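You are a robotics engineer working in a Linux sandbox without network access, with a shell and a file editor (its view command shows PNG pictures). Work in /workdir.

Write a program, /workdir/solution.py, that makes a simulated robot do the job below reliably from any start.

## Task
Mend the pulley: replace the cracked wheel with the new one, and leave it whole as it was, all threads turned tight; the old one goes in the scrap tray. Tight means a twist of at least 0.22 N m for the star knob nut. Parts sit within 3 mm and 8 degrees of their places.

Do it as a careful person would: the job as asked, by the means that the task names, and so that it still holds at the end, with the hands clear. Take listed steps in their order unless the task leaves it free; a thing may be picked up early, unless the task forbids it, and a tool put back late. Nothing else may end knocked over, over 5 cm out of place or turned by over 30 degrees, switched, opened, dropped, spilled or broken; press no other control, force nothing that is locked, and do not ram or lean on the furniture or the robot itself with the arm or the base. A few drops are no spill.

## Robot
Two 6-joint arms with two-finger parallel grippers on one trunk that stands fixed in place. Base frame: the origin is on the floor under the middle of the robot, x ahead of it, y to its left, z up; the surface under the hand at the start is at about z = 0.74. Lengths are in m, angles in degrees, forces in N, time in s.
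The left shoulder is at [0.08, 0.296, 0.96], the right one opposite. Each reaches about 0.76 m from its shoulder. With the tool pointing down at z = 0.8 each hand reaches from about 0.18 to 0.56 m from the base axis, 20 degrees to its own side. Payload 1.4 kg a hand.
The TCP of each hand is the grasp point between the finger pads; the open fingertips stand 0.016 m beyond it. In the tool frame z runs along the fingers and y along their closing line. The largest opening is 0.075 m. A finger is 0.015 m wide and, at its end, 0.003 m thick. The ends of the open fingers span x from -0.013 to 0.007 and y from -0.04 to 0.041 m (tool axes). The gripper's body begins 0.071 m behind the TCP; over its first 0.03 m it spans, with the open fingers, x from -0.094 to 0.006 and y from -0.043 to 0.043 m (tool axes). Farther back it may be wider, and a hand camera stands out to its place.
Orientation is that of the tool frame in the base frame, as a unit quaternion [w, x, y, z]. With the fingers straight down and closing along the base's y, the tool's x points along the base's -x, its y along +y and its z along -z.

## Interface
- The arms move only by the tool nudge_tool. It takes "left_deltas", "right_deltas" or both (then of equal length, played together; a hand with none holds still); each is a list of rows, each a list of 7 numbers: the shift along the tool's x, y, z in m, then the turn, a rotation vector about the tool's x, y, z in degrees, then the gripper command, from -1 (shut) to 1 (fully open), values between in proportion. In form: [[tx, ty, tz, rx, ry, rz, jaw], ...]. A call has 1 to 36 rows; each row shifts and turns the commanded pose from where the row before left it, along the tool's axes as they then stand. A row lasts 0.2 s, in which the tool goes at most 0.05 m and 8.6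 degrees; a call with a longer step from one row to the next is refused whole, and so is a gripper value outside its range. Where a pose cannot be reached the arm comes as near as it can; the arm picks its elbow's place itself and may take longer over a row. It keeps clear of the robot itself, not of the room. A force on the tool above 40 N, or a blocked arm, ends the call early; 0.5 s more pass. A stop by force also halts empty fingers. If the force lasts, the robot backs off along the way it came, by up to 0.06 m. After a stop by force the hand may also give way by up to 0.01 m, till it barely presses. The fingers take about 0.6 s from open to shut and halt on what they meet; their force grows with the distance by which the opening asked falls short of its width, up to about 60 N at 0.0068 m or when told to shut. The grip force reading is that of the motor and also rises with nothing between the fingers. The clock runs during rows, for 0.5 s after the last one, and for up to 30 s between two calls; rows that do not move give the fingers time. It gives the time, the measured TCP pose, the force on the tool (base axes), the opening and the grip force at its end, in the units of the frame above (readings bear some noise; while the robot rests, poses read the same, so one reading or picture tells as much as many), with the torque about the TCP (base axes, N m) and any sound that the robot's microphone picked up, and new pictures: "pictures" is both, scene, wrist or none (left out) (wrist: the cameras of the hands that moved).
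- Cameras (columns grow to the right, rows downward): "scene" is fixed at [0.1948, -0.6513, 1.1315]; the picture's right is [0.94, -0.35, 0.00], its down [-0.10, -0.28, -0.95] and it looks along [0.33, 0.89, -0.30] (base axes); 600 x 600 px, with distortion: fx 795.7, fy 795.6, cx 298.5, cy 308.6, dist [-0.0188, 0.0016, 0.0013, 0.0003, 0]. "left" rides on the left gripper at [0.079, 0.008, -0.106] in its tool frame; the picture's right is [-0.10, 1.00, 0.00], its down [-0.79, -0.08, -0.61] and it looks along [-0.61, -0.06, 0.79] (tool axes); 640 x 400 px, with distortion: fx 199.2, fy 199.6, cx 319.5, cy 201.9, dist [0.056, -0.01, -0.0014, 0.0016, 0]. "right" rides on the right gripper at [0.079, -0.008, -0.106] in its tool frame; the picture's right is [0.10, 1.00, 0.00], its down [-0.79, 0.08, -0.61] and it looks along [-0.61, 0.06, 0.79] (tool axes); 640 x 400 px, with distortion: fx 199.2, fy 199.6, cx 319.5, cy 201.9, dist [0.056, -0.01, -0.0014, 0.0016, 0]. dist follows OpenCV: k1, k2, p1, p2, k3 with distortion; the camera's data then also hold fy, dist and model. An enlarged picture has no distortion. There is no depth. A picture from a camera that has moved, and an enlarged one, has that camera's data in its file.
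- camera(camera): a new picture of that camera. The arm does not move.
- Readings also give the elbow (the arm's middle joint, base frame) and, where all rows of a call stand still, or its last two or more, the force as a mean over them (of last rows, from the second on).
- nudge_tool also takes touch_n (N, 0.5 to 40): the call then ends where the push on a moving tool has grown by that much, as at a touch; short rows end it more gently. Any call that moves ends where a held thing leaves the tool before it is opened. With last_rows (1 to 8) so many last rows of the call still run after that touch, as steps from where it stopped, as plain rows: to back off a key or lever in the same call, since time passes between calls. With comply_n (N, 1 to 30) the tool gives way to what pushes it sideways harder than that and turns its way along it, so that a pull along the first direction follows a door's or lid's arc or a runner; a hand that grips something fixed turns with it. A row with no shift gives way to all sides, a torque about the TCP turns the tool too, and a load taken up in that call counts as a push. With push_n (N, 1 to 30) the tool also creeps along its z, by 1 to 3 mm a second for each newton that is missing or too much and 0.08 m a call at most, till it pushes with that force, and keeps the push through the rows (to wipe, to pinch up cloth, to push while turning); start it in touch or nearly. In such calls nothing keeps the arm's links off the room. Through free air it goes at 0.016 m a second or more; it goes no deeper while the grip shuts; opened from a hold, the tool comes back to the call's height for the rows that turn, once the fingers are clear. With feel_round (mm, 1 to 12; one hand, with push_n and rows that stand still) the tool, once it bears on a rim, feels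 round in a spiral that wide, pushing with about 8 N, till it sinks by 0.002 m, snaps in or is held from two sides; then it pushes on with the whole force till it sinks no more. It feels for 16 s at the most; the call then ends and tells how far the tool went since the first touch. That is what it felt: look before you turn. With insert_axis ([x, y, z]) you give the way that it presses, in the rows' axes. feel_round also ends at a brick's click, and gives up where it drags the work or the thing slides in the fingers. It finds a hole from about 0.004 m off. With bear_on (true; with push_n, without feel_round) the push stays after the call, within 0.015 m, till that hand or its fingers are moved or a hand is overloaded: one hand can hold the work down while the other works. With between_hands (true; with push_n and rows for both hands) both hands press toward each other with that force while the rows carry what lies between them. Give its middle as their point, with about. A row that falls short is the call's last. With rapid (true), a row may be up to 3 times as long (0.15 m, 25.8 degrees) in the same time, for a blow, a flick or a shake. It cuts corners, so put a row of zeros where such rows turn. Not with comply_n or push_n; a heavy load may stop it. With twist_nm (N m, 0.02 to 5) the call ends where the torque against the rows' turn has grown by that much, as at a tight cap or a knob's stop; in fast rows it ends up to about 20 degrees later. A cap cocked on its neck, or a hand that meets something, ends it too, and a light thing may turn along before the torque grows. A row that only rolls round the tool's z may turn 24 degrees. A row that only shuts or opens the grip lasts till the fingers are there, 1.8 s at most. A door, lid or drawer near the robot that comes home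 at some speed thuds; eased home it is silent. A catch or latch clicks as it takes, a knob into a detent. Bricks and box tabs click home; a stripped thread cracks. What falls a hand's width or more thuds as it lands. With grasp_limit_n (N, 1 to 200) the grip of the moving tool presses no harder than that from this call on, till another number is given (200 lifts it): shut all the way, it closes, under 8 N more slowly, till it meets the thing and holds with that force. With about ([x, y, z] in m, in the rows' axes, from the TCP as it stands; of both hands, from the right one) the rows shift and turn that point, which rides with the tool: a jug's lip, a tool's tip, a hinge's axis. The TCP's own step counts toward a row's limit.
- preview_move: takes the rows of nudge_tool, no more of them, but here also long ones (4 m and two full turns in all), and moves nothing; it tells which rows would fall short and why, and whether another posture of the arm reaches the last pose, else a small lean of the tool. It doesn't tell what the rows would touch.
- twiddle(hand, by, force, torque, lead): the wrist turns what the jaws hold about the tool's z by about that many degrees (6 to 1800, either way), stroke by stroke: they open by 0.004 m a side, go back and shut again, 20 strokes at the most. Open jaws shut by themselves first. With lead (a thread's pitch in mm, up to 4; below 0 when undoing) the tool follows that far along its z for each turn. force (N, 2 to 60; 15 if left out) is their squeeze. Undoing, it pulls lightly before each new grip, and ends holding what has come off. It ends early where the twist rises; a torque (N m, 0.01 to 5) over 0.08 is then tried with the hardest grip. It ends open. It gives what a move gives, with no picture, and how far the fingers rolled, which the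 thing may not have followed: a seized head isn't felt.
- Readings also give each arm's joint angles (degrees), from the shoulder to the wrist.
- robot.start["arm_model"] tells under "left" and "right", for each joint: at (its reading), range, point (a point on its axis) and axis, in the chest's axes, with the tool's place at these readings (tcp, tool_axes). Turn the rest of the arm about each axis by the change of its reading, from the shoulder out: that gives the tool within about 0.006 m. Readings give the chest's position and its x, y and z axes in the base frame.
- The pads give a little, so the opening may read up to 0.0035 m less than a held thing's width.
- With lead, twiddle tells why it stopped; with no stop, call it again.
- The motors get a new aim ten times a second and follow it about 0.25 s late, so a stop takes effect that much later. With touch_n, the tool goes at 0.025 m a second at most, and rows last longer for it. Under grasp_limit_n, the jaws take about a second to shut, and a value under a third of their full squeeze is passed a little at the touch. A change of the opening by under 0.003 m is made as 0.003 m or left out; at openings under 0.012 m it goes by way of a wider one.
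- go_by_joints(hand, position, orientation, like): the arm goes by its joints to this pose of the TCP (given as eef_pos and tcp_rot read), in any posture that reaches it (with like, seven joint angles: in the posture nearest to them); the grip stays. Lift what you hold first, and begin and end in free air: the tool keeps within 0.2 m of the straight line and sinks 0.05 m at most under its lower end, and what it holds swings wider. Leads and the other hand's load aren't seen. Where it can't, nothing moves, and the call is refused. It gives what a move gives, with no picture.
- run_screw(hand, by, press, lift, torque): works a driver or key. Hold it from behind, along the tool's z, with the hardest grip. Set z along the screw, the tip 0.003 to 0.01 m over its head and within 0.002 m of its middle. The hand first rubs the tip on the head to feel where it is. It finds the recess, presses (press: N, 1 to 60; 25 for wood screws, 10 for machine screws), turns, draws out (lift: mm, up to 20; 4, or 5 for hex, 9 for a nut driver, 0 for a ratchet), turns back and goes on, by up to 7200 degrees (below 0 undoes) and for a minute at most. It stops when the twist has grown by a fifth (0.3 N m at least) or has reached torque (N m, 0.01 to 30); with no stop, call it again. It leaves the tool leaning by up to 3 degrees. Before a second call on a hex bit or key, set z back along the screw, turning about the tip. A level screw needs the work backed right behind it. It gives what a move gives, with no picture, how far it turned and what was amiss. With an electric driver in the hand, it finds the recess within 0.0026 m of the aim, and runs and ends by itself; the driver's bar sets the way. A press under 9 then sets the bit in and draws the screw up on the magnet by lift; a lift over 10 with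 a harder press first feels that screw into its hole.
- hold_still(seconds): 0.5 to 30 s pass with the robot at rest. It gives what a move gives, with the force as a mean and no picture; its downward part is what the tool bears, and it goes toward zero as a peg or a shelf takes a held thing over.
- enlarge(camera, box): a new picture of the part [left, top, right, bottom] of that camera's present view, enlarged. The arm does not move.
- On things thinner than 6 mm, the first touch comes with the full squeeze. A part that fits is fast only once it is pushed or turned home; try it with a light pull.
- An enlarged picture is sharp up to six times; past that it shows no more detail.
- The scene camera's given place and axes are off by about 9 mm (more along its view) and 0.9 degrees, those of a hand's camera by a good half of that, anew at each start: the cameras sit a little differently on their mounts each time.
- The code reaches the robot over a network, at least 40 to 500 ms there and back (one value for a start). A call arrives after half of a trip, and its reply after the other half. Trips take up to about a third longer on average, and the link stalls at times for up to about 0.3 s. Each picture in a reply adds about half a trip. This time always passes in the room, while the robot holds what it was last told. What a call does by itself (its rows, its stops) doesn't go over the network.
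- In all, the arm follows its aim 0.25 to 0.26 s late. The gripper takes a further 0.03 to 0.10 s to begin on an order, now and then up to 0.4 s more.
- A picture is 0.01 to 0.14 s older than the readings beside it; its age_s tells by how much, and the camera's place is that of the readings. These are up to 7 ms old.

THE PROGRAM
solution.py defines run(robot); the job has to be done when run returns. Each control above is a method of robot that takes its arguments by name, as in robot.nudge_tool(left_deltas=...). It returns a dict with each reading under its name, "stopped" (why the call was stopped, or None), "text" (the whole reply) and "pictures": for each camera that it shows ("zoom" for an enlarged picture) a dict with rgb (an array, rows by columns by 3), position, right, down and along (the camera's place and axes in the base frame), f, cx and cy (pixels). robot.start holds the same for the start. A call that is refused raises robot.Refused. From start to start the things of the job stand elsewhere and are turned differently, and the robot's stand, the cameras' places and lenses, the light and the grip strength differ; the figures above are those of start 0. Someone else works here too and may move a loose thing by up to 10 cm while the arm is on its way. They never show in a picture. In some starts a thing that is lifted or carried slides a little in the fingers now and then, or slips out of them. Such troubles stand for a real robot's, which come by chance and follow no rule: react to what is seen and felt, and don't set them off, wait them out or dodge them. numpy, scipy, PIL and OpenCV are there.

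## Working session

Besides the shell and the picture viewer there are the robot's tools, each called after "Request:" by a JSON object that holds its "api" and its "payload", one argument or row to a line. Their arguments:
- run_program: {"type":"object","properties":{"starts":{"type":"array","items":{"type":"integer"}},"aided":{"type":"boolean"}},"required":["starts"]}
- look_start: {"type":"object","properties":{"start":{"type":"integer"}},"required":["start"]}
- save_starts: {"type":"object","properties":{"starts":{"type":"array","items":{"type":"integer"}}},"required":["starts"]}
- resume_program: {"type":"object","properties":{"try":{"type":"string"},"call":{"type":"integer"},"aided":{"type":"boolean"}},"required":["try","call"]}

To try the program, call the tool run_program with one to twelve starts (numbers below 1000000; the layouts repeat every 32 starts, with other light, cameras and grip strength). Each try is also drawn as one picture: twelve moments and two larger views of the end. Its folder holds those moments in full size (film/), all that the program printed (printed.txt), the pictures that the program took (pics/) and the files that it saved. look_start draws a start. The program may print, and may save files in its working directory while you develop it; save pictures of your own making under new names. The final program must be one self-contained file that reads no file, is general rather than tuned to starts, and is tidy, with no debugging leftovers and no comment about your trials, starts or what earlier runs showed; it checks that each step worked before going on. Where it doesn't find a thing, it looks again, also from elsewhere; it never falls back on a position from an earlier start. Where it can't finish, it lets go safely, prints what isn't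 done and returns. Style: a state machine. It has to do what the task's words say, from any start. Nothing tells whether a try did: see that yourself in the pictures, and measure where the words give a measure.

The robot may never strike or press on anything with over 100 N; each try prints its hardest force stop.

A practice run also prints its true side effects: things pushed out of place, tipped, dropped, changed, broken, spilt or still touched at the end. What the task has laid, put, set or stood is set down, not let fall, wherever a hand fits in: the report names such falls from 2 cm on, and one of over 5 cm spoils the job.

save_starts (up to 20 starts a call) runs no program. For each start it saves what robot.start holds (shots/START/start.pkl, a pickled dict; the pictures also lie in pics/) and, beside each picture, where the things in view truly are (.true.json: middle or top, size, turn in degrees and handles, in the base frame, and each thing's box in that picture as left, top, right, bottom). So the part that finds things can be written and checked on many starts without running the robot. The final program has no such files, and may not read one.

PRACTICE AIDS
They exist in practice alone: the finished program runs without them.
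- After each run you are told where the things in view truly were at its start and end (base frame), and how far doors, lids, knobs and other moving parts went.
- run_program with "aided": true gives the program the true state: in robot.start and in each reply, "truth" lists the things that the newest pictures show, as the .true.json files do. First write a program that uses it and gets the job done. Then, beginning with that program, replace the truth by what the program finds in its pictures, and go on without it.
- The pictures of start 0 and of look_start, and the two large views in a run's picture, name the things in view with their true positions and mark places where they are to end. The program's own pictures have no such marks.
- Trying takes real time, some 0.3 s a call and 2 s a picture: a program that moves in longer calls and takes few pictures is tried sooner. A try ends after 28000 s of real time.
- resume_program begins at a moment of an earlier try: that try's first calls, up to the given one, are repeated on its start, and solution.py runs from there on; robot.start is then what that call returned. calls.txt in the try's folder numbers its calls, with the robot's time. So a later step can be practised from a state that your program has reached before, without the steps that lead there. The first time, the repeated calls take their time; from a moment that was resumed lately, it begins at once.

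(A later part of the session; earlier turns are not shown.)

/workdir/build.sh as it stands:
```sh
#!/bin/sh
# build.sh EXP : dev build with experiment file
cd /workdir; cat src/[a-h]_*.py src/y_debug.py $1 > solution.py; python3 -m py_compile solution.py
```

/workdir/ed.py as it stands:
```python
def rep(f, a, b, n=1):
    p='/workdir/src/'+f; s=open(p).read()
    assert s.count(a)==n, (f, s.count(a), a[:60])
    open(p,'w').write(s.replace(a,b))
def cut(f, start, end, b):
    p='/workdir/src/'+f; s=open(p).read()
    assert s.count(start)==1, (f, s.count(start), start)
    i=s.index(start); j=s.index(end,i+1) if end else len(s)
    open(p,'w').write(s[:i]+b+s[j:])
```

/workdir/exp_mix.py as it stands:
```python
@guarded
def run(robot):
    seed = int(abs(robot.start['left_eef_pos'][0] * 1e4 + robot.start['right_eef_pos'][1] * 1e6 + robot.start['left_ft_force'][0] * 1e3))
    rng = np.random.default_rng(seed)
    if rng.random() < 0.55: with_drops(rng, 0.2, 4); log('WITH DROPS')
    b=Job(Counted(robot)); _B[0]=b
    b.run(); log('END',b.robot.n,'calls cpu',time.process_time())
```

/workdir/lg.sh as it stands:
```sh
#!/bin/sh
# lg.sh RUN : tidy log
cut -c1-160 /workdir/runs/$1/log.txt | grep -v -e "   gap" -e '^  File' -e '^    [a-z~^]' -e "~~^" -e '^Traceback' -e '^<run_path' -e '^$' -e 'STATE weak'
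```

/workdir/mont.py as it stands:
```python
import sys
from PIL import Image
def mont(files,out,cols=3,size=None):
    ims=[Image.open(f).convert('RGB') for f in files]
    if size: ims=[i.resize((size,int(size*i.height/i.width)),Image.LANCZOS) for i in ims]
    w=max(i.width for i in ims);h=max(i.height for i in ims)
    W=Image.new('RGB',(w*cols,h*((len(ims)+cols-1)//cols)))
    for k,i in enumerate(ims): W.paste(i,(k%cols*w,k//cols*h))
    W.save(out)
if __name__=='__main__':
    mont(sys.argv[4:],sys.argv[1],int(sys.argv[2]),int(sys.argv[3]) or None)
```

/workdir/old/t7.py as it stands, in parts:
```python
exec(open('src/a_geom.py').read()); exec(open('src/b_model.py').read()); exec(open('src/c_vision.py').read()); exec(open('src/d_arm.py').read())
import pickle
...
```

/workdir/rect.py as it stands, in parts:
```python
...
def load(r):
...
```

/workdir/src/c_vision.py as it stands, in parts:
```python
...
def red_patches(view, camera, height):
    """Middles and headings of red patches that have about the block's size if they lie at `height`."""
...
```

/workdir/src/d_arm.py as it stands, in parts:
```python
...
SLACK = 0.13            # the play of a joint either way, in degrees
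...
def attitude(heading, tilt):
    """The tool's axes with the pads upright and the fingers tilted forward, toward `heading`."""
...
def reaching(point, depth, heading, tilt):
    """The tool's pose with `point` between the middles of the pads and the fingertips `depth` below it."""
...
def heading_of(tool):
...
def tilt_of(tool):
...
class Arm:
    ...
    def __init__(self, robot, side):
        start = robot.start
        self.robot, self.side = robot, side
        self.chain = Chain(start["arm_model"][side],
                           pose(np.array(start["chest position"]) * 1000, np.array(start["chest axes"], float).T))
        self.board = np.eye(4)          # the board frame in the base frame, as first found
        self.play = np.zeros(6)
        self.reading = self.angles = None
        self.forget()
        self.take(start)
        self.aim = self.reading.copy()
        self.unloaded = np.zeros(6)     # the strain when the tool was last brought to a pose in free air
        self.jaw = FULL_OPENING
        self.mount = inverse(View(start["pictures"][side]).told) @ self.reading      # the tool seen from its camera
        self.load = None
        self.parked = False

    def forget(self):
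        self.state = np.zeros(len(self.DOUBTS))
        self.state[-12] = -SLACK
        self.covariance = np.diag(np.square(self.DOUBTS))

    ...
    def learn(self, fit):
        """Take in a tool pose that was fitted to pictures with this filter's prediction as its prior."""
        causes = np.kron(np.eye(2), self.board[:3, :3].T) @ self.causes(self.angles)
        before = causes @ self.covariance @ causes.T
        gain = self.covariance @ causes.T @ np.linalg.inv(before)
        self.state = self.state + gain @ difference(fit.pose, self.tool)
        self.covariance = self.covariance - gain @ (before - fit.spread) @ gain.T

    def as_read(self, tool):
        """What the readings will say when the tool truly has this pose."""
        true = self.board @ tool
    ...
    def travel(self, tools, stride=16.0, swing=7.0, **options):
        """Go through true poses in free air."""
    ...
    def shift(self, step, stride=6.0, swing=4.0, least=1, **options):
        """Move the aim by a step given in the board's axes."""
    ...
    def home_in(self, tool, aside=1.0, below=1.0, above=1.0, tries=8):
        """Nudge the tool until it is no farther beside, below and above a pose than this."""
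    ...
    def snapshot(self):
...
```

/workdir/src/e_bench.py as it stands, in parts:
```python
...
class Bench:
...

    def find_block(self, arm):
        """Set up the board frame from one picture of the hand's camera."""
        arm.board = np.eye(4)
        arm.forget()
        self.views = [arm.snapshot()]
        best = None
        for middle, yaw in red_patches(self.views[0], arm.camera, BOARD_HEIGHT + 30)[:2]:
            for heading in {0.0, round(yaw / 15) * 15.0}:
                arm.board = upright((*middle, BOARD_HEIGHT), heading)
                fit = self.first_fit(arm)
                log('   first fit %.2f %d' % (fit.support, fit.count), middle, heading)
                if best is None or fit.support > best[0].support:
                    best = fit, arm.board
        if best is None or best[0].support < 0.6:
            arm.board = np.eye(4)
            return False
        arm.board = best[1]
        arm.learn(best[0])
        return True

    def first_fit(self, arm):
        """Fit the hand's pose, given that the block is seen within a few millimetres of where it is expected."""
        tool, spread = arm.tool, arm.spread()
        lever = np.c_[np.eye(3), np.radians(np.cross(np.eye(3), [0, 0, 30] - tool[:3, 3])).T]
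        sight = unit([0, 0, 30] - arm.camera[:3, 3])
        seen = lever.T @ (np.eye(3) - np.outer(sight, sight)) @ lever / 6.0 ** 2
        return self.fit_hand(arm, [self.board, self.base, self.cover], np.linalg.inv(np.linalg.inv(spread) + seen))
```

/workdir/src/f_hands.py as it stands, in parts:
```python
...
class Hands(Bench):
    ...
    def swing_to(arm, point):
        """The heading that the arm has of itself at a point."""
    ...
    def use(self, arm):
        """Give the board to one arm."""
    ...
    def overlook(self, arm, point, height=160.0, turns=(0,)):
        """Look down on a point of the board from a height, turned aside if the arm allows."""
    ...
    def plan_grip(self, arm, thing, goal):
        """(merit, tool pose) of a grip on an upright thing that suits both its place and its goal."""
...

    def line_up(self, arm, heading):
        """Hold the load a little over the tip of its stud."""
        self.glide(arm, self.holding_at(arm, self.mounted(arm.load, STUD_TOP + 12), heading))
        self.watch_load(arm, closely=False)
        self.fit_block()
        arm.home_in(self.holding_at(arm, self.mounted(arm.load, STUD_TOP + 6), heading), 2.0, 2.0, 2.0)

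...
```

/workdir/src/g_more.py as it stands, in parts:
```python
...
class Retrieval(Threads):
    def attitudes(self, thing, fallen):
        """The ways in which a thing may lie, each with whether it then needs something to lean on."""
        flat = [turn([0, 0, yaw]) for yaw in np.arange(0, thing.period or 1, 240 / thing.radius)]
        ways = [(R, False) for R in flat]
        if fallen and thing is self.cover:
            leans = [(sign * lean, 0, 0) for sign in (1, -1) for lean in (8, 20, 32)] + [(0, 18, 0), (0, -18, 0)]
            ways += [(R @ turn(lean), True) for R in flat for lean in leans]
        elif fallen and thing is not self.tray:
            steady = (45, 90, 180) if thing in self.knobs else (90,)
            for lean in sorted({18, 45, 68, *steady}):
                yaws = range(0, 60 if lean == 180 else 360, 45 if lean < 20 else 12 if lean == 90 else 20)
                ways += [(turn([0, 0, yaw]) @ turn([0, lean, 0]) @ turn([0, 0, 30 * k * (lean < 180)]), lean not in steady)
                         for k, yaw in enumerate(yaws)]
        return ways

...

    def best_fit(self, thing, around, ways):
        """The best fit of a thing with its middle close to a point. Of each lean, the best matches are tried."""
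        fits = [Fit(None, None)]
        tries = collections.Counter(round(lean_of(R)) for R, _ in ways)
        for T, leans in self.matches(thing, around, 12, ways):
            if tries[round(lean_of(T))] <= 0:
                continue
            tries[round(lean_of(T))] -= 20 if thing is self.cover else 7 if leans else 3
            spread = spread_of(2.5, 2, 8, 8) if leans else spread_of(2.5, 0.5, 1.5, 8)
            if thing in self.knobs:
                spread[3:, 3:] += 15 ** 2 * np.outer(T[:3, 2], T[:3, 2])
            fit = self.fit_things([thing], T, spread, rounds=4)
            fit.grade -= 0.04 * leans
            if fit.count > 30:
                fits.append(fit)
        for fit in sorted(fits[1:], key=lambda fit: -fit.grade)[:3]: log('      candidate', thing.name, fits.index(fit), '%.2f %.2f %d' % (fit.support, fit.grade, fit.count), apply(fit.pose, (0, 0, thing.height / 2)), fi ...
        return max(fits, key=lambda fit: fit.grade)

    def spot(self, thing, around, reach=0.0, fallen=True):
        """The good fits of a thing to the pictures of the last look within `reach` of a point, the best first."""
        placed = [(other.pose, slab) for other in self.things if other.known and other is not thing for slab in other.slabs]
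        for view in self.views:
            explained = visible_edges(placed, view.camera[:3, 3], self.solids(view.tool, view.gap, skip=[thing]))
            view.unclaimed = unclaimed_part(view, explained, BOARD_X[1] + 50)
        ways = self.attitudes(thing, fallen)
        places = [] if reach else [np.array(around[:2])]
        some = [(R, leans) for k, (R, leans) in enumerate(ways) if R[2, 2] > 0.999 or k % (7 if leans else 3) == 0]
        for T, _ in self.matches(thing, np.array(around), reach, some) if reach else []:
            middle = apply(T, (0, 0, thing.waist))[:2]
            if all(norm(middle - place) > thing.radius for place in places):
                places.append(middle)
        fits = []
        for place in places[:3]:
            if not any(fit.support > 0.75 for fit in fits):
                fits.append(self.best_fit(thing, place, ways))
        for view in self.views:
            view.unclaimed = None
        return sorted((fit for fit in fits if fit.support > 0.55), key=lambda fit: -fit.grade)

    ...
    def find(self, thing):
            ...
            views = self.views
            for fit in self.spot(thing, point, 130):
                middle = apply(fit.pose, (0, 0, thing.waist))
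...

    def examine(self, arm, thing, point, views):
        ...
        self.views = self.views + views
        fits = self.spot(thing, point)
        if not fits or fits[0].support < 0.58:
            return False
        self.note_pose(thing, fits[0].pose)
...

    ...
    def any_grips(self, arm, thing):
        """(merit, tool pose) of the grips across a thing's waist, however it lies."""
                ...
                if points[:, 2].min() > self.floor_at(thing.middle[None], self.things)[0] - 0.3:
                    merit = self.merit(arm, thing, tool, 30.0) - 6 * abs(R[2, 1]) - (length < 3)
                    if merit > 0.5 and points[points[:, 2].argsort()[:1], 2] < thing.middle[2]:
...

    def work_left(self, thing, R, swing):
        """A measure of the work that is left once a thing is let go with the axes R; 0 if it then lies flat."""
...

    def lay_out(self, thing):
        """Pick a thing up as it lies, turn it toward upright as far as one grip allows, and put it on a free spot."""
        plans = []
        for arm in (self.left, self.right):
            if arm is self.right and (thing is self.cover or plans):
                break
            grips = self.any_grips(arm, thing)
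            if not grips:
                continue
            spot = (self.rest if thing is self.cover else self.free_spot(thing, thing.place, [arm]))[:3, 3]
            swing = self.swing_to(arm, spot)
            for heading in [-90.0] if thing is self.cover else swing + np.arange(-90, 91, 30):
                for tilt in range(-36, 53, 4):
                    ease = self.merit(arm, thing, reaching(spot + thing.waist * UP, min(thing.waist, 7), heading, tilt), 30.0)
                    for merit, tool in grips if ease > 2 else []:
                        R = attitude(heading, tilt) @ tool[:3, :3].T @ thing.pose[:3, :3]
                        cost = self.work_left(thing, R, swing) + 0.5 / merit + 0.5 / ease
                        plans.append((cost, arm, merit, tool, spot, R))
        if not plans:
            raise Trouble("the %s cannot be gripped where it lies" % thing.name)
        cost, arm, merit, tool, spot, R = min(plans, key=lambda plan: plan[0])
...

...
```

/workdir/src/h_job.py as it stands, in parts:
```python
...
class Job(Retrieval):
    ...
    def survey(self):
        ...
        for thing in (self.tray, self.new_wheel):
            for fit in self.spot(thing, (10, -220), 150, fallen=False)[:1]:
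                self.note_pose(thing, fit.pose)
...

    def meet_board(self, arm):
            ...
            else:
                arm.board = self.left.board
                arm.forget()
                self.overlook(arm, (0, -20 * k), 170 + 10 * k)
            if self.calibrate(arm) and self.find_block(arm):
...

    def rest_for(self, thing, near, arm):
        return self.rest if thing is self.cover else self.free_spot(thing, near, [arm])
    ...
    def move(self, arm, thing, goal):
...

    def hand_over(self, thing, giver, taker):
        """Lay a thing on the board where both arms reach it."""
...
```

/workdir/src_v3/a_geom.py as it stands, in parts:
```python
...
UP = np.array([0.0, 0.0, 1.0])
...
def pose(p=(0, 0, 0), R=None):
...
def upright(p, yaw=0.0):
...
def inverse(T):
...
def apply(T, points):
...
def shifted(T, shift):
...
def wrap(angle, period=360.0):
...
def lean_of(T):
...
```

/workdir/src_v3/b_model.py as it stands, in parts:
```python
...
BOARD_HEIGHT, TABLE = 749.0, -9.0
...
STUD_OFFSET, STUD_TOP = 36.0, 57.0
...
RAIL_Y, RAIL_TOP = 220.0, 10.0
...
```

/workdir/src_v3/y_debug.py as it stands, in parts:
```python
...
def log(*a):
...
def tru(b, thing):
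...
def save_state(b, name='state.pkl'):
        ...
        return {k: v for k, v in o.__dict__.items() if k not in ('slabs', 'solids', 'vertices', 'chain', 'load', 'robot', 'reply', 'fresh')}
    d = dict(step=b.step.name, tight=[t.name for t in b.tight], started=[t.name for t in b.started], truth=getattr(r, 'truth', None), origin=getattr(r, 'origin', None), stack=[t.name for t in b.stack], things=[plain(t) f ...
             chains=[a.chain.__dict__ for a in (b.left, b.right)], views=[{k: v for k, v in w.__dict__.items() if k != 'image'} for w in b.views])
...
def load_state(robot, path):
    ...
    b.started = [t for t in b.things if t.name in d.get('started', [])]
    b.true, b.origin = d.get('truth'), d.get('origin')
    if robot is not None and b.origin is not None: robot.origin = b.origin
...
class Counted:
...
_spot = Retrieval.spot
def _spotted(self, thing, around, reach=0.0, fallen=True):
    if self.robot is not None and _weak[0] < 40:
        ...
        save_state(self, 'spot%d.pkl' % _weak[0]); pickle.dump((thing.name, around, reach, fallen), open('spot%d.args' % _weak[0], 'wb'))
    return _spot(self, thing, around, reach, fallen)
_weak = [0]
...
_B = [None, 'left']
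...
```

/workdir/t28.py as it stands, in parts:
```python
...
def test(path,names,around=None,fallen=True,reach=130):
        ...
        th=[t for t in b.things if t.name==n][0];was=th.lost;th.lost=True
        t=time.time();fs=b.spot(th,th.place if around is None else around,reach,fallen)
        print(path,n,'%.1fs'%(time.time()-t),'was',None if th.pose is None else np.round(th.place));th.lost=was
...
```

```bash
cd /workdir && python3 - <<'E'
from ed import *
rep('g_more.py','''steady = (45, 90, 180) if thing in self.knobs else (90,)''','''steady = (45, 90, 180) if thing in self.knobs else () if thing in self.washers else (90,)''')
rep('g_more.py','''(fit for fit in fits if fit.support > 0.55)''','''(fit for fit in fits if fit.grade > least)''')
rep('g_more.py','''def spot(self, thing, around, reach=0.0, fallen=True):
        """The good fits of a thing to the pictures of the last look within `reach` of a point, the best first."""''','''def spot(self, thing, around, reach, least, fallen=True):
        """The fits of a thing to the last look within `reach` of a point that pass a least grade, the best first."""''')
rep('g_more.py','''for fit in self.spot(thing, point, 130):''','''for fit in self.spot(thing, point, 130, 0.31)[:2]:''')
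rep('g_more.py','''        fits = self.spot(thing, point)
        if not fits or fits[0].support < 0.58:
''','''        fits = self.spot(thing, point, 0, 0.37)
        if not fits:
''')
rep('h_job.py','''self.spot(thing, (10, -220), 150, fallen=False)''','''self.spot(thing, (10, -220), 150, 0.45, fallen=False)''')
rep('y_debug.py','def _spotted(self, thing, around, reach=0.0, fallen=True):','def _spotted(self, thing, around, reach, least, fallen=True):')
rep('y_debug.py','return _spot(self, thing, around, reach, fallen)','return _spot(self, thing, around, reach, least, fallen)')
rep('y_debug.py','d = dict(step=b.step.name,','d = dict(rest=b.rest, step=b.step.name,')
rep('y_debug.py','''    b.true, b.origin =''','''    b.rest = d.get('rest', upright((0, RAIL_Y, RAIL_TOP)))
    b.true, b.origin =''')
cut('g_more.py','    def lay_out','        if not plans:','''    def lay_out(self, thing):
        """Pick a thing up as it lies, turn it toward upright as far as one grip allows, and put it on a free spot."""
        plans = []
        for arm in (self.left, self.right):
            if arm is self.right and (thing is self.cover or plans):
                break
            spot = self.rest_for(thing, thing.place, arm)
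            if lean_of(thing.pose) < 5 and self.plan_grip(arm, thing, spot)[0] > 1.5:
                return self.move(arm, thing, spot)
            grips, spot = self.any_grips(arm, thing), spot[:3, 3]
            swing = self.swing_to(arm, spot)
            for heading in [-90.0] if thing is self.cover else swing + np.arange(-90, 91, 30):
                for tilt in range(-36, 53, 4) if grips else []:
                    ease = self.merit(arm, thing, reaching(spot + thing.waist * UP, min(thing.waist, 7), heading, tilt), 70.0)
                    for merit, tool in grips if ease > 2 else []:
                        R = attitude(heading, tilt) @ tool[:3, :3].T @ thing.pose[:3, :3]
                        odd = abs(tilt - 14) + abs(tilt_of(tool) - 14) + abs(wrap(heading - heading_of(tool))) / 4
                        cost = self.work_left(thing, R, swing) + 0.5 / merit + 0.5 / ease + odd / 400
                        plans.append((cost, arm, merit, tool, spot, R))
''')
rep('g_more.py','''merit = self.merit(arm, thing, tool, 30.0) - 6''','''merit = self.merit(arm, thing, tool, max(30.0, STUD_TOP + 20 - tool[2, 3])) - 6''')
s=open('/workdir/src/h_job.py').read()
i=s.index('    def rest_for'); j=s.index('    def hand_over')
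blk=s[i:j]
open('/workdir/src/h_job.py','w').write(s[:i]+s[j:])
rep('f_hands.py','    def line_up(',blk+'    def line_up(')
E
grep -h "candidate \(scrap\|new\)" runs/026_*/log.txt | awk '{print $2,$3,$5,$6}' | sort | awk '{printf "%s; ",$0}' | cut -c1-1500; sed -i 's/fs=b.spot(th,th.place if around is None else around,reach,fallen)/fs=b.spot(th,th.place if around is None else around,reach,0.31,fallen)/; s/%.2f %d.%(f.support,f.count)/%.2f %.2f %d'"'"'%(f.support,f.grade,f.count)/' t28.py; cat > t35.py <<'E'
__name__='x'; exec(open('/workdir/t28.py').read())
for k in (7,8,9,10,12):
    a=pickle.load(open('/workdir/runs/026_start16/spot%d.args'%k,'rb'))
    test('026_start16/spot%d'%k,['washer 1'],a[1])
E
python3 t35.py
```

```text
new wheel 0.05 0.05; new wheel 0.06 0.07; new wheel 0.07 0.04; new wheel 0.07 0.07; new wheel 0.08 0.05; new wheel 0.08 0.06; new wheel 0.08 0.07; new wheel 0.09 0.05; new wheel 0.09 0.05; new wheel 0.09 0.06; new wheel 0.09 0.06; new wheel 0.09 0.06; new wheel 0.11 0.08; new wheel 0.11 0.10; new wheel 0.11 0.10; new wheel 0.12 0.08; new wheel 0.12 0.11; new wheel 0.12 0.12; new wheel 0.13 0.10; new wheel 0.14 0.10; new wheel 0.15 0.11; new wheel 0.16 0.09; new wheel 0.22 0.23; new wheel 0.23 0.23; new wheel 0.23 0.24; new wheel 0.23 0.25; new wheel 0.25 0.22; new wheel 0.27 0.25; new wheel 0.28 0.25; new wheel 0.29 0.26; new wheel 0.30 0.26; new wheel 0.30 0.32; new wheel 0.31 0.32; new wheel 0.35 0.31; new wheel 0.48 0.50; new wheel 0.48 0.50; new wheel 0.60 0.58; new wheel 0.60 0.59; new wheel 0.62 0.57; new wheel 0.63 0.62; new wheel 0.63 0.62; new wheel 0.64 0.63; new wheel 0.65 0.60; new wheel 0.66 0.64; new wheel 0.66 0.65; new wheel 0.67 0.66; new wheel 0.68 0.66; new wheel 0.71 0.68; new wheel 0.72 0.67; new wheel 0.76 0.69; new wheel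 0.76 0.70; scrap tray 0.90 0.84; scrap tray 0.90 0.84; scrap tray 0.91 0.78; scrap tray 0.91 0.78; scrap tray 0.91 0.84; scrap tray 0.93 0.78; scrap tray 0.93 0.86; scrap tray 0.93 0.86; scrap tray 0.93 0.87; scrap tray 0.94 0.83; scrap tray 0.94 0.83; scrap tray 0.94 0.83; scrap tray 0.94 0.87; scrap tray 0.94 0.87; scrap tray 0.94 0.87; scrap tray 0.94 0.88; scrap tray 0.94 0.88; scrap tray 0.94 0.88; scrap tray 0.95 0.89; scrap tray 
026_start16/spot7 washer 1 3.6s was [-39. 100.  52.]
    0.52 0.37 130 [-74.  40.   4.] lean 17
026_start16/spot8 washer 1 3.3s was [-39. 100.  52.]
    0.48 0.39 194 [-18.  63.  47.] lean 1
    0.46 0.35 114 [-2. 90.  7.] lean 0
026_start16/spot9 washer 1 3.5s was [-39. 100.  52.]
    0.53 0.36 194 [-19.  63.  46.] lean 3
026_start16/spot10 washer 1 3.1s was [-39. 100.  52.]
    0.57 0.37 136 [-78.  41.   4.] lean 21
    0.50 0.34 142 [-77. 119.   9.] lean 41
026_start16/spot12 washer 1 2.6s was [-39. 100.  52.]
```

```bash
cd /workdir && python3 - <<'E'
from ed import *
rep('g_more.py','''            if fit.count > 30:
''','''            if fit.count > 30 and not self.overlaps(thing, fit.pose):
''')
rep('g_more.py','''    def best_fit(self''','''    def overlaps(self, thing, T):
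        """Whether a thing with the pose T would stick well into others."""
        points, inside = apply(T, np.vstack([thing.vertices, thing.vertices * (0.6, 0.6, 1)])), 0
        for other in self.things:
            for slab in other.solids if other.known and other is not thing else []:
                depths = apply(inverse(other.pose), points) @ slab.planes[:, :3].T + slab.planes[:, 3]
                inside += (depths.max(1) < -2).sum()
        return inside > 0.12 * len(points)

    def best_fit(self''')
rep('g_more.py','''        if not plans:
''','''        if not plans:
            thing.lost = True
''')
E
python3 t35.py; cat > exp.py <<'E'
@guarded
def run(robot):
    b=Job(Counted(robot)); _B[0]=b
    b.survey(); log('survey', b.robot.time, b.rest[:3,3], b.tray.place, tru(b,b.tray), b.new_wheel.place, tru(b,b.new_wheel))
    a=b.use(b.left); b.overlook(a,(0,0),130)
    T=a.tool; a.home_in(T); log('before', a.strain, a.reading[:3,3])
    t=b.robot.time
    log(a.shift([200,0,0,0,0,0],stride=12), a.strain, a.reading[:3,3], b.robot.time-t); log(a.reply['text'][:700])
    a.travel([T]); a.home_in(T); log('after', a.strain, a.reading[:3,3])
E
./build.sh exp.py
```

```text
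026_start16/spot7 washer 1 3.5s was [-39. 100.  52.]
    0.52 0.37 130 [-74.  40.   4.] lean 17
026_start16/spot8 washer 1 3.3s was [-39. 100.  52.]
    0.48 0.39 194 [-18.  63.  47.] lean 1
    0.46 0.35 114 [-2. 90.  7.] lean 0
026_start16/spot9 washer 1 3.6s was [-39. 100.  52.]
    0.53 0.36 194 [-19.  63.  46.] lean 3
026_start16/spot10 washer 1 3.6s was [-39. 100.  52.]
    0.57 0.37 136 [-78.  41.   4.] lean 21
    0.50 0.34 142 [-77. 119.   9.] lean 41
026_start16/spot12 washer 1 3.0s was [-39. 100.  52.]
```

Request:
{"api": "run_program", "payload": {
  "starts": [25,11,9,0],
  "aided": true
}}

```text
start 25: the program ran to its end; ended at 62 s after 35 calls; force stops 0; side effects: none; picture: runs/028_start25/film.png
truly, at the start (base frame, m): small black wheel middle [0.505, 0.184, 0.768], turned -90.0 degrees; new wheel middle [0.493, 0.084, 0.759], turned 85.0 degrees; pulley block cover middle [0.505, 0.22, 0.793], turned -90.0 degrees; brass spacer middle [0.505, 0.256, 0.784], turned -90.0 degrees; thick washer middle [0.505, 0.256, 0.798], turned -90.0 degrees; brass spacer middle [0.505, 0.184, 0.784], turned -90.0 degrees; thick washer middle [0.505, 0.184, 0.798], turned -90.0 degrees; star knob nut middle [0.505, 0.256, 0.81], turned -90.0 degrees; star knob nut middle [0.505, 0.184, 0.81], turned -90.0 degrees; cracked wheel middle [0.505, 0.256, 0.768], turned -90.0 degrees; scrap top [0.515, -0.07, 0.753], turned -90.0 degrees; pulley block base middle [0.505, 0.22, 0.778], turned -90.0 degrees; pulley project board middle [0.55, 0.22, 0.749], turned -90.0 degrees; scrap tray middle [0.515, -0.07, 0.761], turned -90.0 degrees
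truly, at the end (base frame, m): small black wheel middle [0.505, 0.184, 0.768], turned -90.0 degrees; new wheel middle [0.493, 0.084, 0.759], turned 85.0 degrees; pulley block cover middle [0.505, 0.22, 0.793], turned -90.0 degrees; brass spacer middle [0.505, 0.256, 0.784], turned -90.0 degrees; thick washer middle [0.505, 0.256, 0.798], turned -90.0 degrees; brass spacer middle [0.505, 0.184, 0.784], turned -90.0 degrees; thick washer middle [0.505, 0.184, 0.798], turned -90.0 degrees; star knob nut middle [0.505, 0.256, 0.81], turned -90.0 degrees; star knob nut middle [0.505, 0.184, 0.81], turned -90.0 degrees; cracked wheel middle [0.505, 0.256, 0.768], turned -90.0 degrees; scrap top [0.515, -0.07, 0.753], turned -90.0 degrees; pulley block base middle [0.505, 0.22, 0.778], turned -90.0 degrees; scrap tray middle [0.515, -0.07, 0.761], turned -90.0 degrees; pulley project board middle [0.55, 0.22, 0.749], turned -90.0 degrees; pulley block leaflet middle [0.841, 0.193, 0.873], turned -91.0 degrees
EXC Trouble('the right hand does not see the block')

start 11: the program ran to its end; ended at 75 s after 31 calls; force stops 0; side effects: none; picture: runs/028_start11/film.png
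truly, at the start (base frame, m): small black wheel middle [0.555, 0.184, 0.768], turned -90.0 degrees; new wheel middle [0.535, 0.055, 0.759], turned -90.0 degrees; pulley block cover middle [0.555, 0.22, 0.793], turned -90.0 degrees; thick washer middle [0.555, 0.256, 0.798], turned -90.0 degrees; thick washer middle [0.555, 0.184, 0.798], turned -90.0 degrees; star knob nut middle [0.555, 0.256, 0.81], turned -90.0 degrees; star knob nut middle [0.555, 0.184, 0.81], turned -90.0 degrees; cracked wheel middle [0.555, 0.256, 0.768], turned -90.0 degrees; scrap top [0.565, -0.07, 0.753], turned -90.0 degrees; pulley block base middle [0.555, 0.22, 0.778], turned -90.0 degrees; scrap tray middle [0.565, -0.07, 0.761], turned -90.0 degrees; pulley project board middle [0.6, 0.22, 0.749], turned -90.0 degrees
truly, at the end (base frame, m): small black wheel middle [0.555, 0.184, 0.768], turned -90.0 degrees; new wheel middle [0.535, 0.055, 0.759], turned -90.0 degrees; pulley block cover middle [0.555, 0.22, 0.793], turned -90.0 degrees; thick washer middle [0.555, 0.256, 0.798], turned -90.0 degrees; thick washer middle [0.555, 0.184, 0.798], turned -90.0 degrees; star knob nut middle [0.555, 0.256, 0.81], turned -90.0 degrees; star knob nut middle [0.555, 0.184, 0.81], turned -90.0 degrees; cracked wheel middle [0.555, 0.256, 0.768], turned -90.0 degrees; scrap top [0.565, -0.07, 0.753], turned -90.0 degrees; pulley block base middle [0.555, 0.22, 0.778], turned -90.0 degrees; pulley project board middle [0.6, 0.22, 0.749], turned -90.0 degrees; scrap tray middle [0.565, -0.07, 0.761], turned -90.0 degrees; pulley block leaflet middle [0.886, 0.233, 0.873], turned -89.0 degrees

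start 9: the program ran to its end; ended at 67 s after 29 calls; force stops 0; side effects: none; picture: runs/028_start9/film.png
truly, at the start (base frame, m): small black wheel middle [0.505, 0.034, 0.768], turned -90.0 degrees; new wheel middle [0.485, -0.095, 0.759], turned -90.0 degrees; pulley block cover middle [0.505, 0.07, 0.793], turned -90.0 degrees; thick washer middle [0.505, 0.106, 0.798], turned -90.0 degrees; thick washer middle [0.505, 0.034, 0.798], turned -90.0 degrees; star knob nut middle [0.505, 0.106, 0.81], turned -90.0 degrees; star knob nut middle [0.505, 0.034, 0.81], turned -90.0 degrees; cracked wheel middle [0.505, 0.106, 0.768], turned -90.0 degrees; scrap top [0.515, -0.22, 0.753], turned -90.0 degrees; pulley block base middle [0.505, 0.07, 0.778], turned -90.0 degrees; scrap tray middle [0.515, -0.22, 0.761], turned -90.0 degrees; pulley project board middle [0.55, 0.07, 0.749], turned -90.0 degrees
truly, at the end (base frame, m): small black wheel middle [0.505, 0.034, 0.768], turned -90.0 degrees; new wheel middle [0.485, -0.095, 0.759], turned -90.0 degrees; pulley block cover middle [0.505, 0.07, 0.793], turned -90.0 degrees; thick washer middle [0.505, 0.106, 0.798], turned -90.0 degrees; thick washer middle [0.505, 0.034, 0.798], turned -90.0 degrees; star knob nut middle [0.505, 0.106, 0.81], turned -90.0 degrees; star knob nut middle [0.505, 0.034, 0.81], turned -90.0 degrees; cracked wheel middle [0.505, 0.106, 0.768], turned -90.0 degrees; scrap top [0.515, -0.22, 0.753], turned -90.0 degrees; pulley block base middle [0.505, 0.07, 0.778], turned -90.0 degrees; pulley project board middle [0.55, 0.07, 0.749], turned -90.0 degrees; scrap tray middle [0.515, -0.22, 0.761], turned -90.0 degrees; pulley block leaflet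 middle [0.842, 0.098, 0.873], turned -89.0 degrees

start 0: the program ran to its end; ended at 74 s after 28 calls; force stops 0; side effects: none; picture: runs/028_start0/film.png
truly, at the start (base frame, m): small black wheel middle [0.505, 0.134, 0.768], turned -90.0 degrees; new wheel middle [0.485, 0.005, 0.759], turned -90.0 degrees; pulley block cover middle [0.505, 0.17, 0.793], turned -90.0 degrees; thick washer middle [0.505, 0.206, 0.798], turned -90.0 degrees; brass spacer middle [0.505, 0.134, 0.784], turned -90.0 degrees; thick washer middle [0.505, 0.134, 0.798], turned -90.0 degrees; star knob nut middle [0.505, 0.206, 0.81], turned -90.0 degrees; star knob nut middle [0.505, 0.134, 0.81], turned -90.0 degrees; cracked wheel middle [0.505, 0.206, 0.768], turned -90.0 degrees; scrap top [0.515, -0.12, 0.753], turned -90.0 degrees; pulley block base middle [0.505, 0.17, 0.778], turned -90.0 degrees; pulley project board middle [0.55, 0.17, 0.749], turned -90.0 degrees; scrap tray middle [0.515, -0.12, 0.761], turned -90.0 degrees
truly, at the end (base frame, m): small black wheel middle [0.505, 0.134, 0.768], turned -90.0 degrees; new wheel middle [0.485, 0.005, 0.759], turned -90.0 degrees; pulley block cover middle [0.505, 0.17, 0.793], turned -90.0 degrees; thick washer middle [0.505, 0.206, 0.798], turned -90.0 degrees; brass spacer middle [0.505, 0.134, 0.784], turned -90.0 degrees; thick washer middle [0.505, 0.134, 0.798], turned -90.0 degrees; star knob nut middle [0.505, 0.206, 0.81], turned -90.0 degrees; star knob nut middle [0.505, 0.134, 0.81], turned -90.0 degrees; cracked wheel middle [0.505, 0.206, 0.768], turned -90.0 degrees; scrap top [0.515, -0.12, 0.753], turned -90.0 degrees; pulley block base middle [0.505, 0.17, 0.778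], turned -90.0 degrees; pulley project board middle [0.55, 0.17, 0.749], turned -90.0 degrees; scrap tray middle [0.515, -0.12, 0.761], turned -90.0 degrees; pulley block leaflet middle [0.839, 0.199, 0.873], turned -92.0 degrees
```

```bash
cd /workdir && for s in 25 11 9 0; do echo "-- $s"; ./lg.sh 028_start$s | grep -v -e candidate -e STATE -e ^right_ -e ^chest -e '^left_[tfge][^e]' | cut -c1-140; done; ls runs/028_start25/pics | grep png | tail -20 | tr '\n' ' '
```

```text
-- 25
calibrate 0.93 [-0.34 -3.88 -1.81 -0.43  0.14  0.  ]
   first fit 0.81 702 [494.17 228.6 ] 0.0
met left [494.17 228.6  749.  ]
way 0 0.6942446043165468
way 180 0.3916083916083916
calibrate 0.88 [-0.17 -6.78 -1.29 -0.32 -0.04 -0.31]
   first fit 0.40 660 [523.74 289.96] 0.0
calibrate 0.91 [-0.03 -0.02  0.02 -0.02  0.02 -0.05]
   first fit 0.42 659 [520.32 285.53] 0.0
calibrate 0.91 [-0.04 -0.02  0.06  0.04  0.09 -0.03]
   first fit 0.46 637 [520.11 282.76] 0.0
calibrate 0.90 [0.01 0.   0.03 0.03 0.03 0.  ]
   first fit 0.49 638 [519.05 285.97] 0.0
         ~^^^^^^^
-- 11
calibrate 0.95 [-2.61 -0.76  6.84 -0.22 -0.11 -0.17]
   first fit 0.80 798 [536.66 218.45] 0.0
met left [536.66 218.45 749.  ]
way 0 0.7051282051282052
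way 180 0.3885135135135135
calibrate 0.92 [ 1.38 -4.27  8.98 -0.64 -0.19  0.1 ]
   first fit 0.72 674 [566.36 248.32] 0.0
met right [566.36 248.32 749.  ]
survey 45.9 [-16.  210.4  10. ] [   9.98 -290.33    0.  ] TRUE [  10.  -290.    -0.5] t0 [ -19.85 -165.16    0.  ] TRUE [ -20. -165.    0.] 
before [ 0.77 -0.62 -3.37  0.11  0.25 -0.24] [518.4 229.  882.5]
out of reach [ 1.44 -0.62  6.1  -0.08 -0.8   0.01] [547.8 229.4 877.5] 2.700000000000003
time: 67.3
left_eef_pos: [0.5478, 0.2294, 0.8775]
left_joint angles: [7.8, 65.8, 0.0, 25.8, 81.4, 87.8, -3.5]
after [ 0.3  -1.43  0.48 -0.04  0.16 -0.3 ] [518.4 229.2 882.8]
-- 9
calibrate 0.94 [-1.26 -2.23 12.22 -0.19  0.22 -0.11]
   first fit 0.78 790 [507.31  49.56] 0.0
met left [507.31  49.56 749.  ]
way 0 0.6259842519685039
way 180 0.36
calibrate 0.92 [ 3.69 -2.63  1.95 -0.46  0.2   0.01]
   first fit 0.75 700 [508.9   88.33] 0.0
   first fit 0.43 695 [508.9   88.33] -15.0
met right [508.9   88.33 749.  ]
survey 41.7 [  0. 220.  10.] [   9.73 -290.24    0.  ] TRUE [  10.  -290.    -0.5] t0 [ -19.92 -164.89    0.  ] TRUE [ -20. -165.    0.] t0
before [-1.15 -0.63 -2.54  0.43  0.47 -0.39] [471.4  82.8 885.1]
out of reach [ 2.28  0.4   5.5  -0.44 -0.72 -0.03] [518.2  82.7 879.8] 2.5999999999999943
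time: 62.8
left_eef_pos: [0.5182, 0.0827, 0.8798]
left_joint angles: [25.3, 63.7, 0.0, 29.2, 76.1, 88.2, -6.2]
after [ 1.08 -0.29  2.93  0.11 -0.54  0.04] [471.7  82.5 885.9]
-- 0
calibrate 0.92 [ 2.76 -3.79 -4.17 -0.05 -0.07 -0.17]
   first fit 0.79 748 [506.17 161.65] 0.0
met left [506.17 161.65 749.  ]
way 0 0.6470588235294118
way 180 0.3492647058823529
calibrate 0.89 [-4.48 -6.38 -6.87 -0.17 -0.16  0.49]
   first fit 0.75 687 [513.56 190.63] 0.0
met right [513.56 190.63 749.  ]
survey 47.2 [  0. 220.  10.] [   9.87 -290.34    0.  ] TRUE [  10.  -290.    -0.5] t0 [ -19.83 -165.07    0.  ] TRUE [ -20. -165.    0.] t0
before [ 1.18 -0.82 -2.25 -0.03  0.03 -0.42] [467.1 178.8 882. ]
out of reach [ 1.62 -0.54  5.9  -0.36 -1.   -0.02] [549.1 178.9 877.6] 3.799999999999997
time: 69.6
left_eef_pos: [0.5491, 0.1789, 0.8776]
left_joint angles: [13.7, 67.2, 0.0, 23.0, 80.6, 89.2, -0.7]
after [ 0.53 -1.23  3.91 -0.18 -0.73  0.06] [467.1 179.4 882.3]
017_right.png 019_right.png 020_zoom.png 021_right.png 022_zoom.png 025_right.png 026_right.png 027_zoom.png 028_right.png 030_zoom.png 032_right.png 033_right.png 035_zoom.png 036_right.png 037_zoom.png 039_right.png 041_right.png 042_zoom.png 043_right.png 044_zoom.png 
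```

```bash
cd /workdir && python3 mont.py /tmp/m.png 2 800 runs/028_start25/pics/021_right.png runs/028_start25/pics/043_right.png; cat runs/028_start25/pics/043_right.json | tr -d ' \n' | cut -c1-500; ls runs/028_start25/pics | grep 043
```

```text
{"position":[0.3438,-0.0063,1.0039],"right":[-0.7865,0.6157,-0.0479],"down":[0.2248,0.3576,0.9065],"along":[0.5752,0.7021,-0.4196],"f":199.2,"cx":319.5,"cy":201.9,"fy":199.6,"dist":[0.056,-0.01,-0.0014,0.0016,0],"model":"radial","age_s":0.03}
043_right.json
043_right.png
```

View /tmp/m.png

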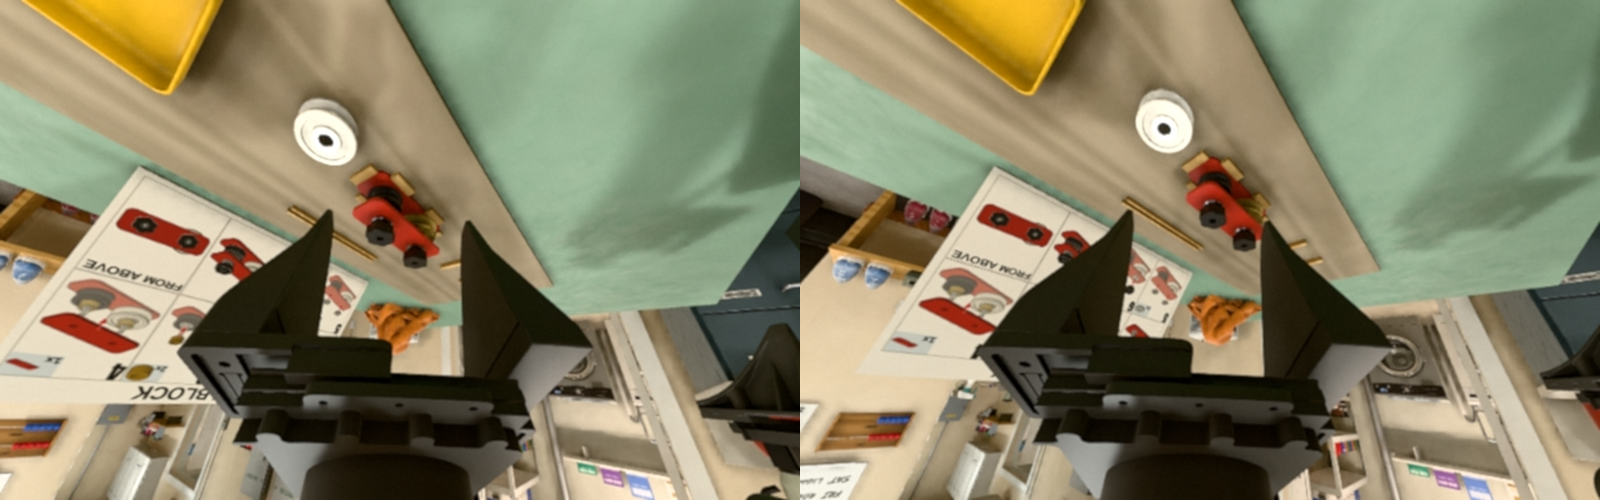

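```bash
cd /workdir && python3 - <<'E'
from ed import *
cut('e_bench.py','    def find_block','    def first_fit','''    def find_block(self, arm):
        """Set up the board frame from one picture of the hand's camera, trying several guesses at the wrist's error."""
        self.views = [arm.snapshot()]
        trials = []
        for wrist in ((0, 0), (4, 0), (-4, 0), (0, 4), (0, -4), (8, 0), (-8, 0)):
            arm.start_over(np.eye(4), wrist)
            for middle, yaw in red_patches(self.views[0], arm.camera, BOARD_HEIGHT + 35)[:2]:
                for heading in {0.0, round(yaw / 15) * 15.0}:
                    arm.board = upright((*middle, BOARD_HEIGHT), heading)
                    trials.append((self.first_fit(arm), arm.board, wrist))
                    log('   first fit %.2f %d' % (trials[-1][0].support, trials[-1][0].count), middle, heading, wrist)
            if any(fit.support > 0.72 for fit, _, _ in trials):
                break
        if not any(fit.support > 0.6 for fit, _, _ in trials):
            arm.start_over(np.eye(4))
            return False
        fit, board, wrist = max(trials, key=lambda trial: trial[0].support)
        arm.start_over(board, wrist)
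        arm.learn(fit)
        return True

''')
rep('e_bench.py','[0, 0, 30]','[0, 0, 35]',2)
rep('d_arm.py','''        self.board = np.eye(4)          # the board frame in the base frame, as first found
''','')
rep('d_arm.py','''        self.forget()
''','''        self.start_over(np.eye(4))
''')
rep('d_arm.py','''    def forget(self):
        self.state = np.zeros(len(self.DOUBTS))
        self.state[-12] = -SLACK
''','''    def start_over(self, board, wrist=(0, 0)):
        """Forget all that was learnt. `board` is the board frame in the base frame, as first found."""
        self.board = board
        self.state = np.zeros(len(self.DOUBTS))
        self.state[3:5], self.state[-12] = wrist, -SLACK
''')
rep('h_job.py','''                arm.board = self.left.board
                arm.forget()
''','''                arm.start_over(self.left.board)
''')
E
cat > t36.py <<'E'
exec(open('/workdir/off.py').read())
import json
b=load_state(None,'/workdir/runs/028_start25/exc.pkl')
p=json.load(open('/workdir/runs/028_start25/pics/043_right.json'));p['rgb']=cv2.imread('/workdir/runs/028_start25/pics/043_right.png')[:,:,::-1].copy()
b.right.fresh=p
t=time.time();print(b.find_block(b.right),time.time()-t,b.right.state[:12])
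E
python3 t36.py
```

```text
   first fit 0.71 648 [515.29 279.74] 0.0 (0, 0)
   first fit 0.71 647 [483.38 237.43] 0.0 (4, 0)
   first fit 0.71 648 [534.85 256.01] 0.0 (0, 4)
   first fit 0.44 629 [495.77 305.43] 0.0 (0, -4)
   first fit 0.71 647 [455.13 200.71] 0.0 (8, 0)
   first fit 0.37 681 [721.06  71.19] 0.0 (8, 0)
   first fit 0.28 680 [721.06  71.19] 15.0 (8, 0)
True 1.6297318935394287 [ -0.01   0.21   0.12   3.97   1.8    1.33  -0.26   0.87   0.42 -13.09  17.07  -3.85]
```

```bash
cd /workdir && python3 - <<'E'
from ed import *
rep('e_bench.py','fit.support > 0.72 for','fit.support > 0.69 for')
rep('d_arm.py','''(before - fit.spread) @ gain.T
''','''(before - fit.spread) @ gain.T
        self.board = shifted(self.board, -self.state[9:12])
        self.state[9:12] = 0
''')
rep('d_arm.py','`board` is the board frame in the base frame, as first found.','`board` is a first guess at the board frame in the base frame.')
E
python3 t36.py; ./build.sh exp_mix.py
```

```text
   first fit 0.71 648 [515.29 279.74] 0.0 (0, 0)
True 0.25692152976989746 [0.01 0.38 0.22 2.03 1.72 1.41 1.12 0.9  0.44 0.   0.   0.  ]
```

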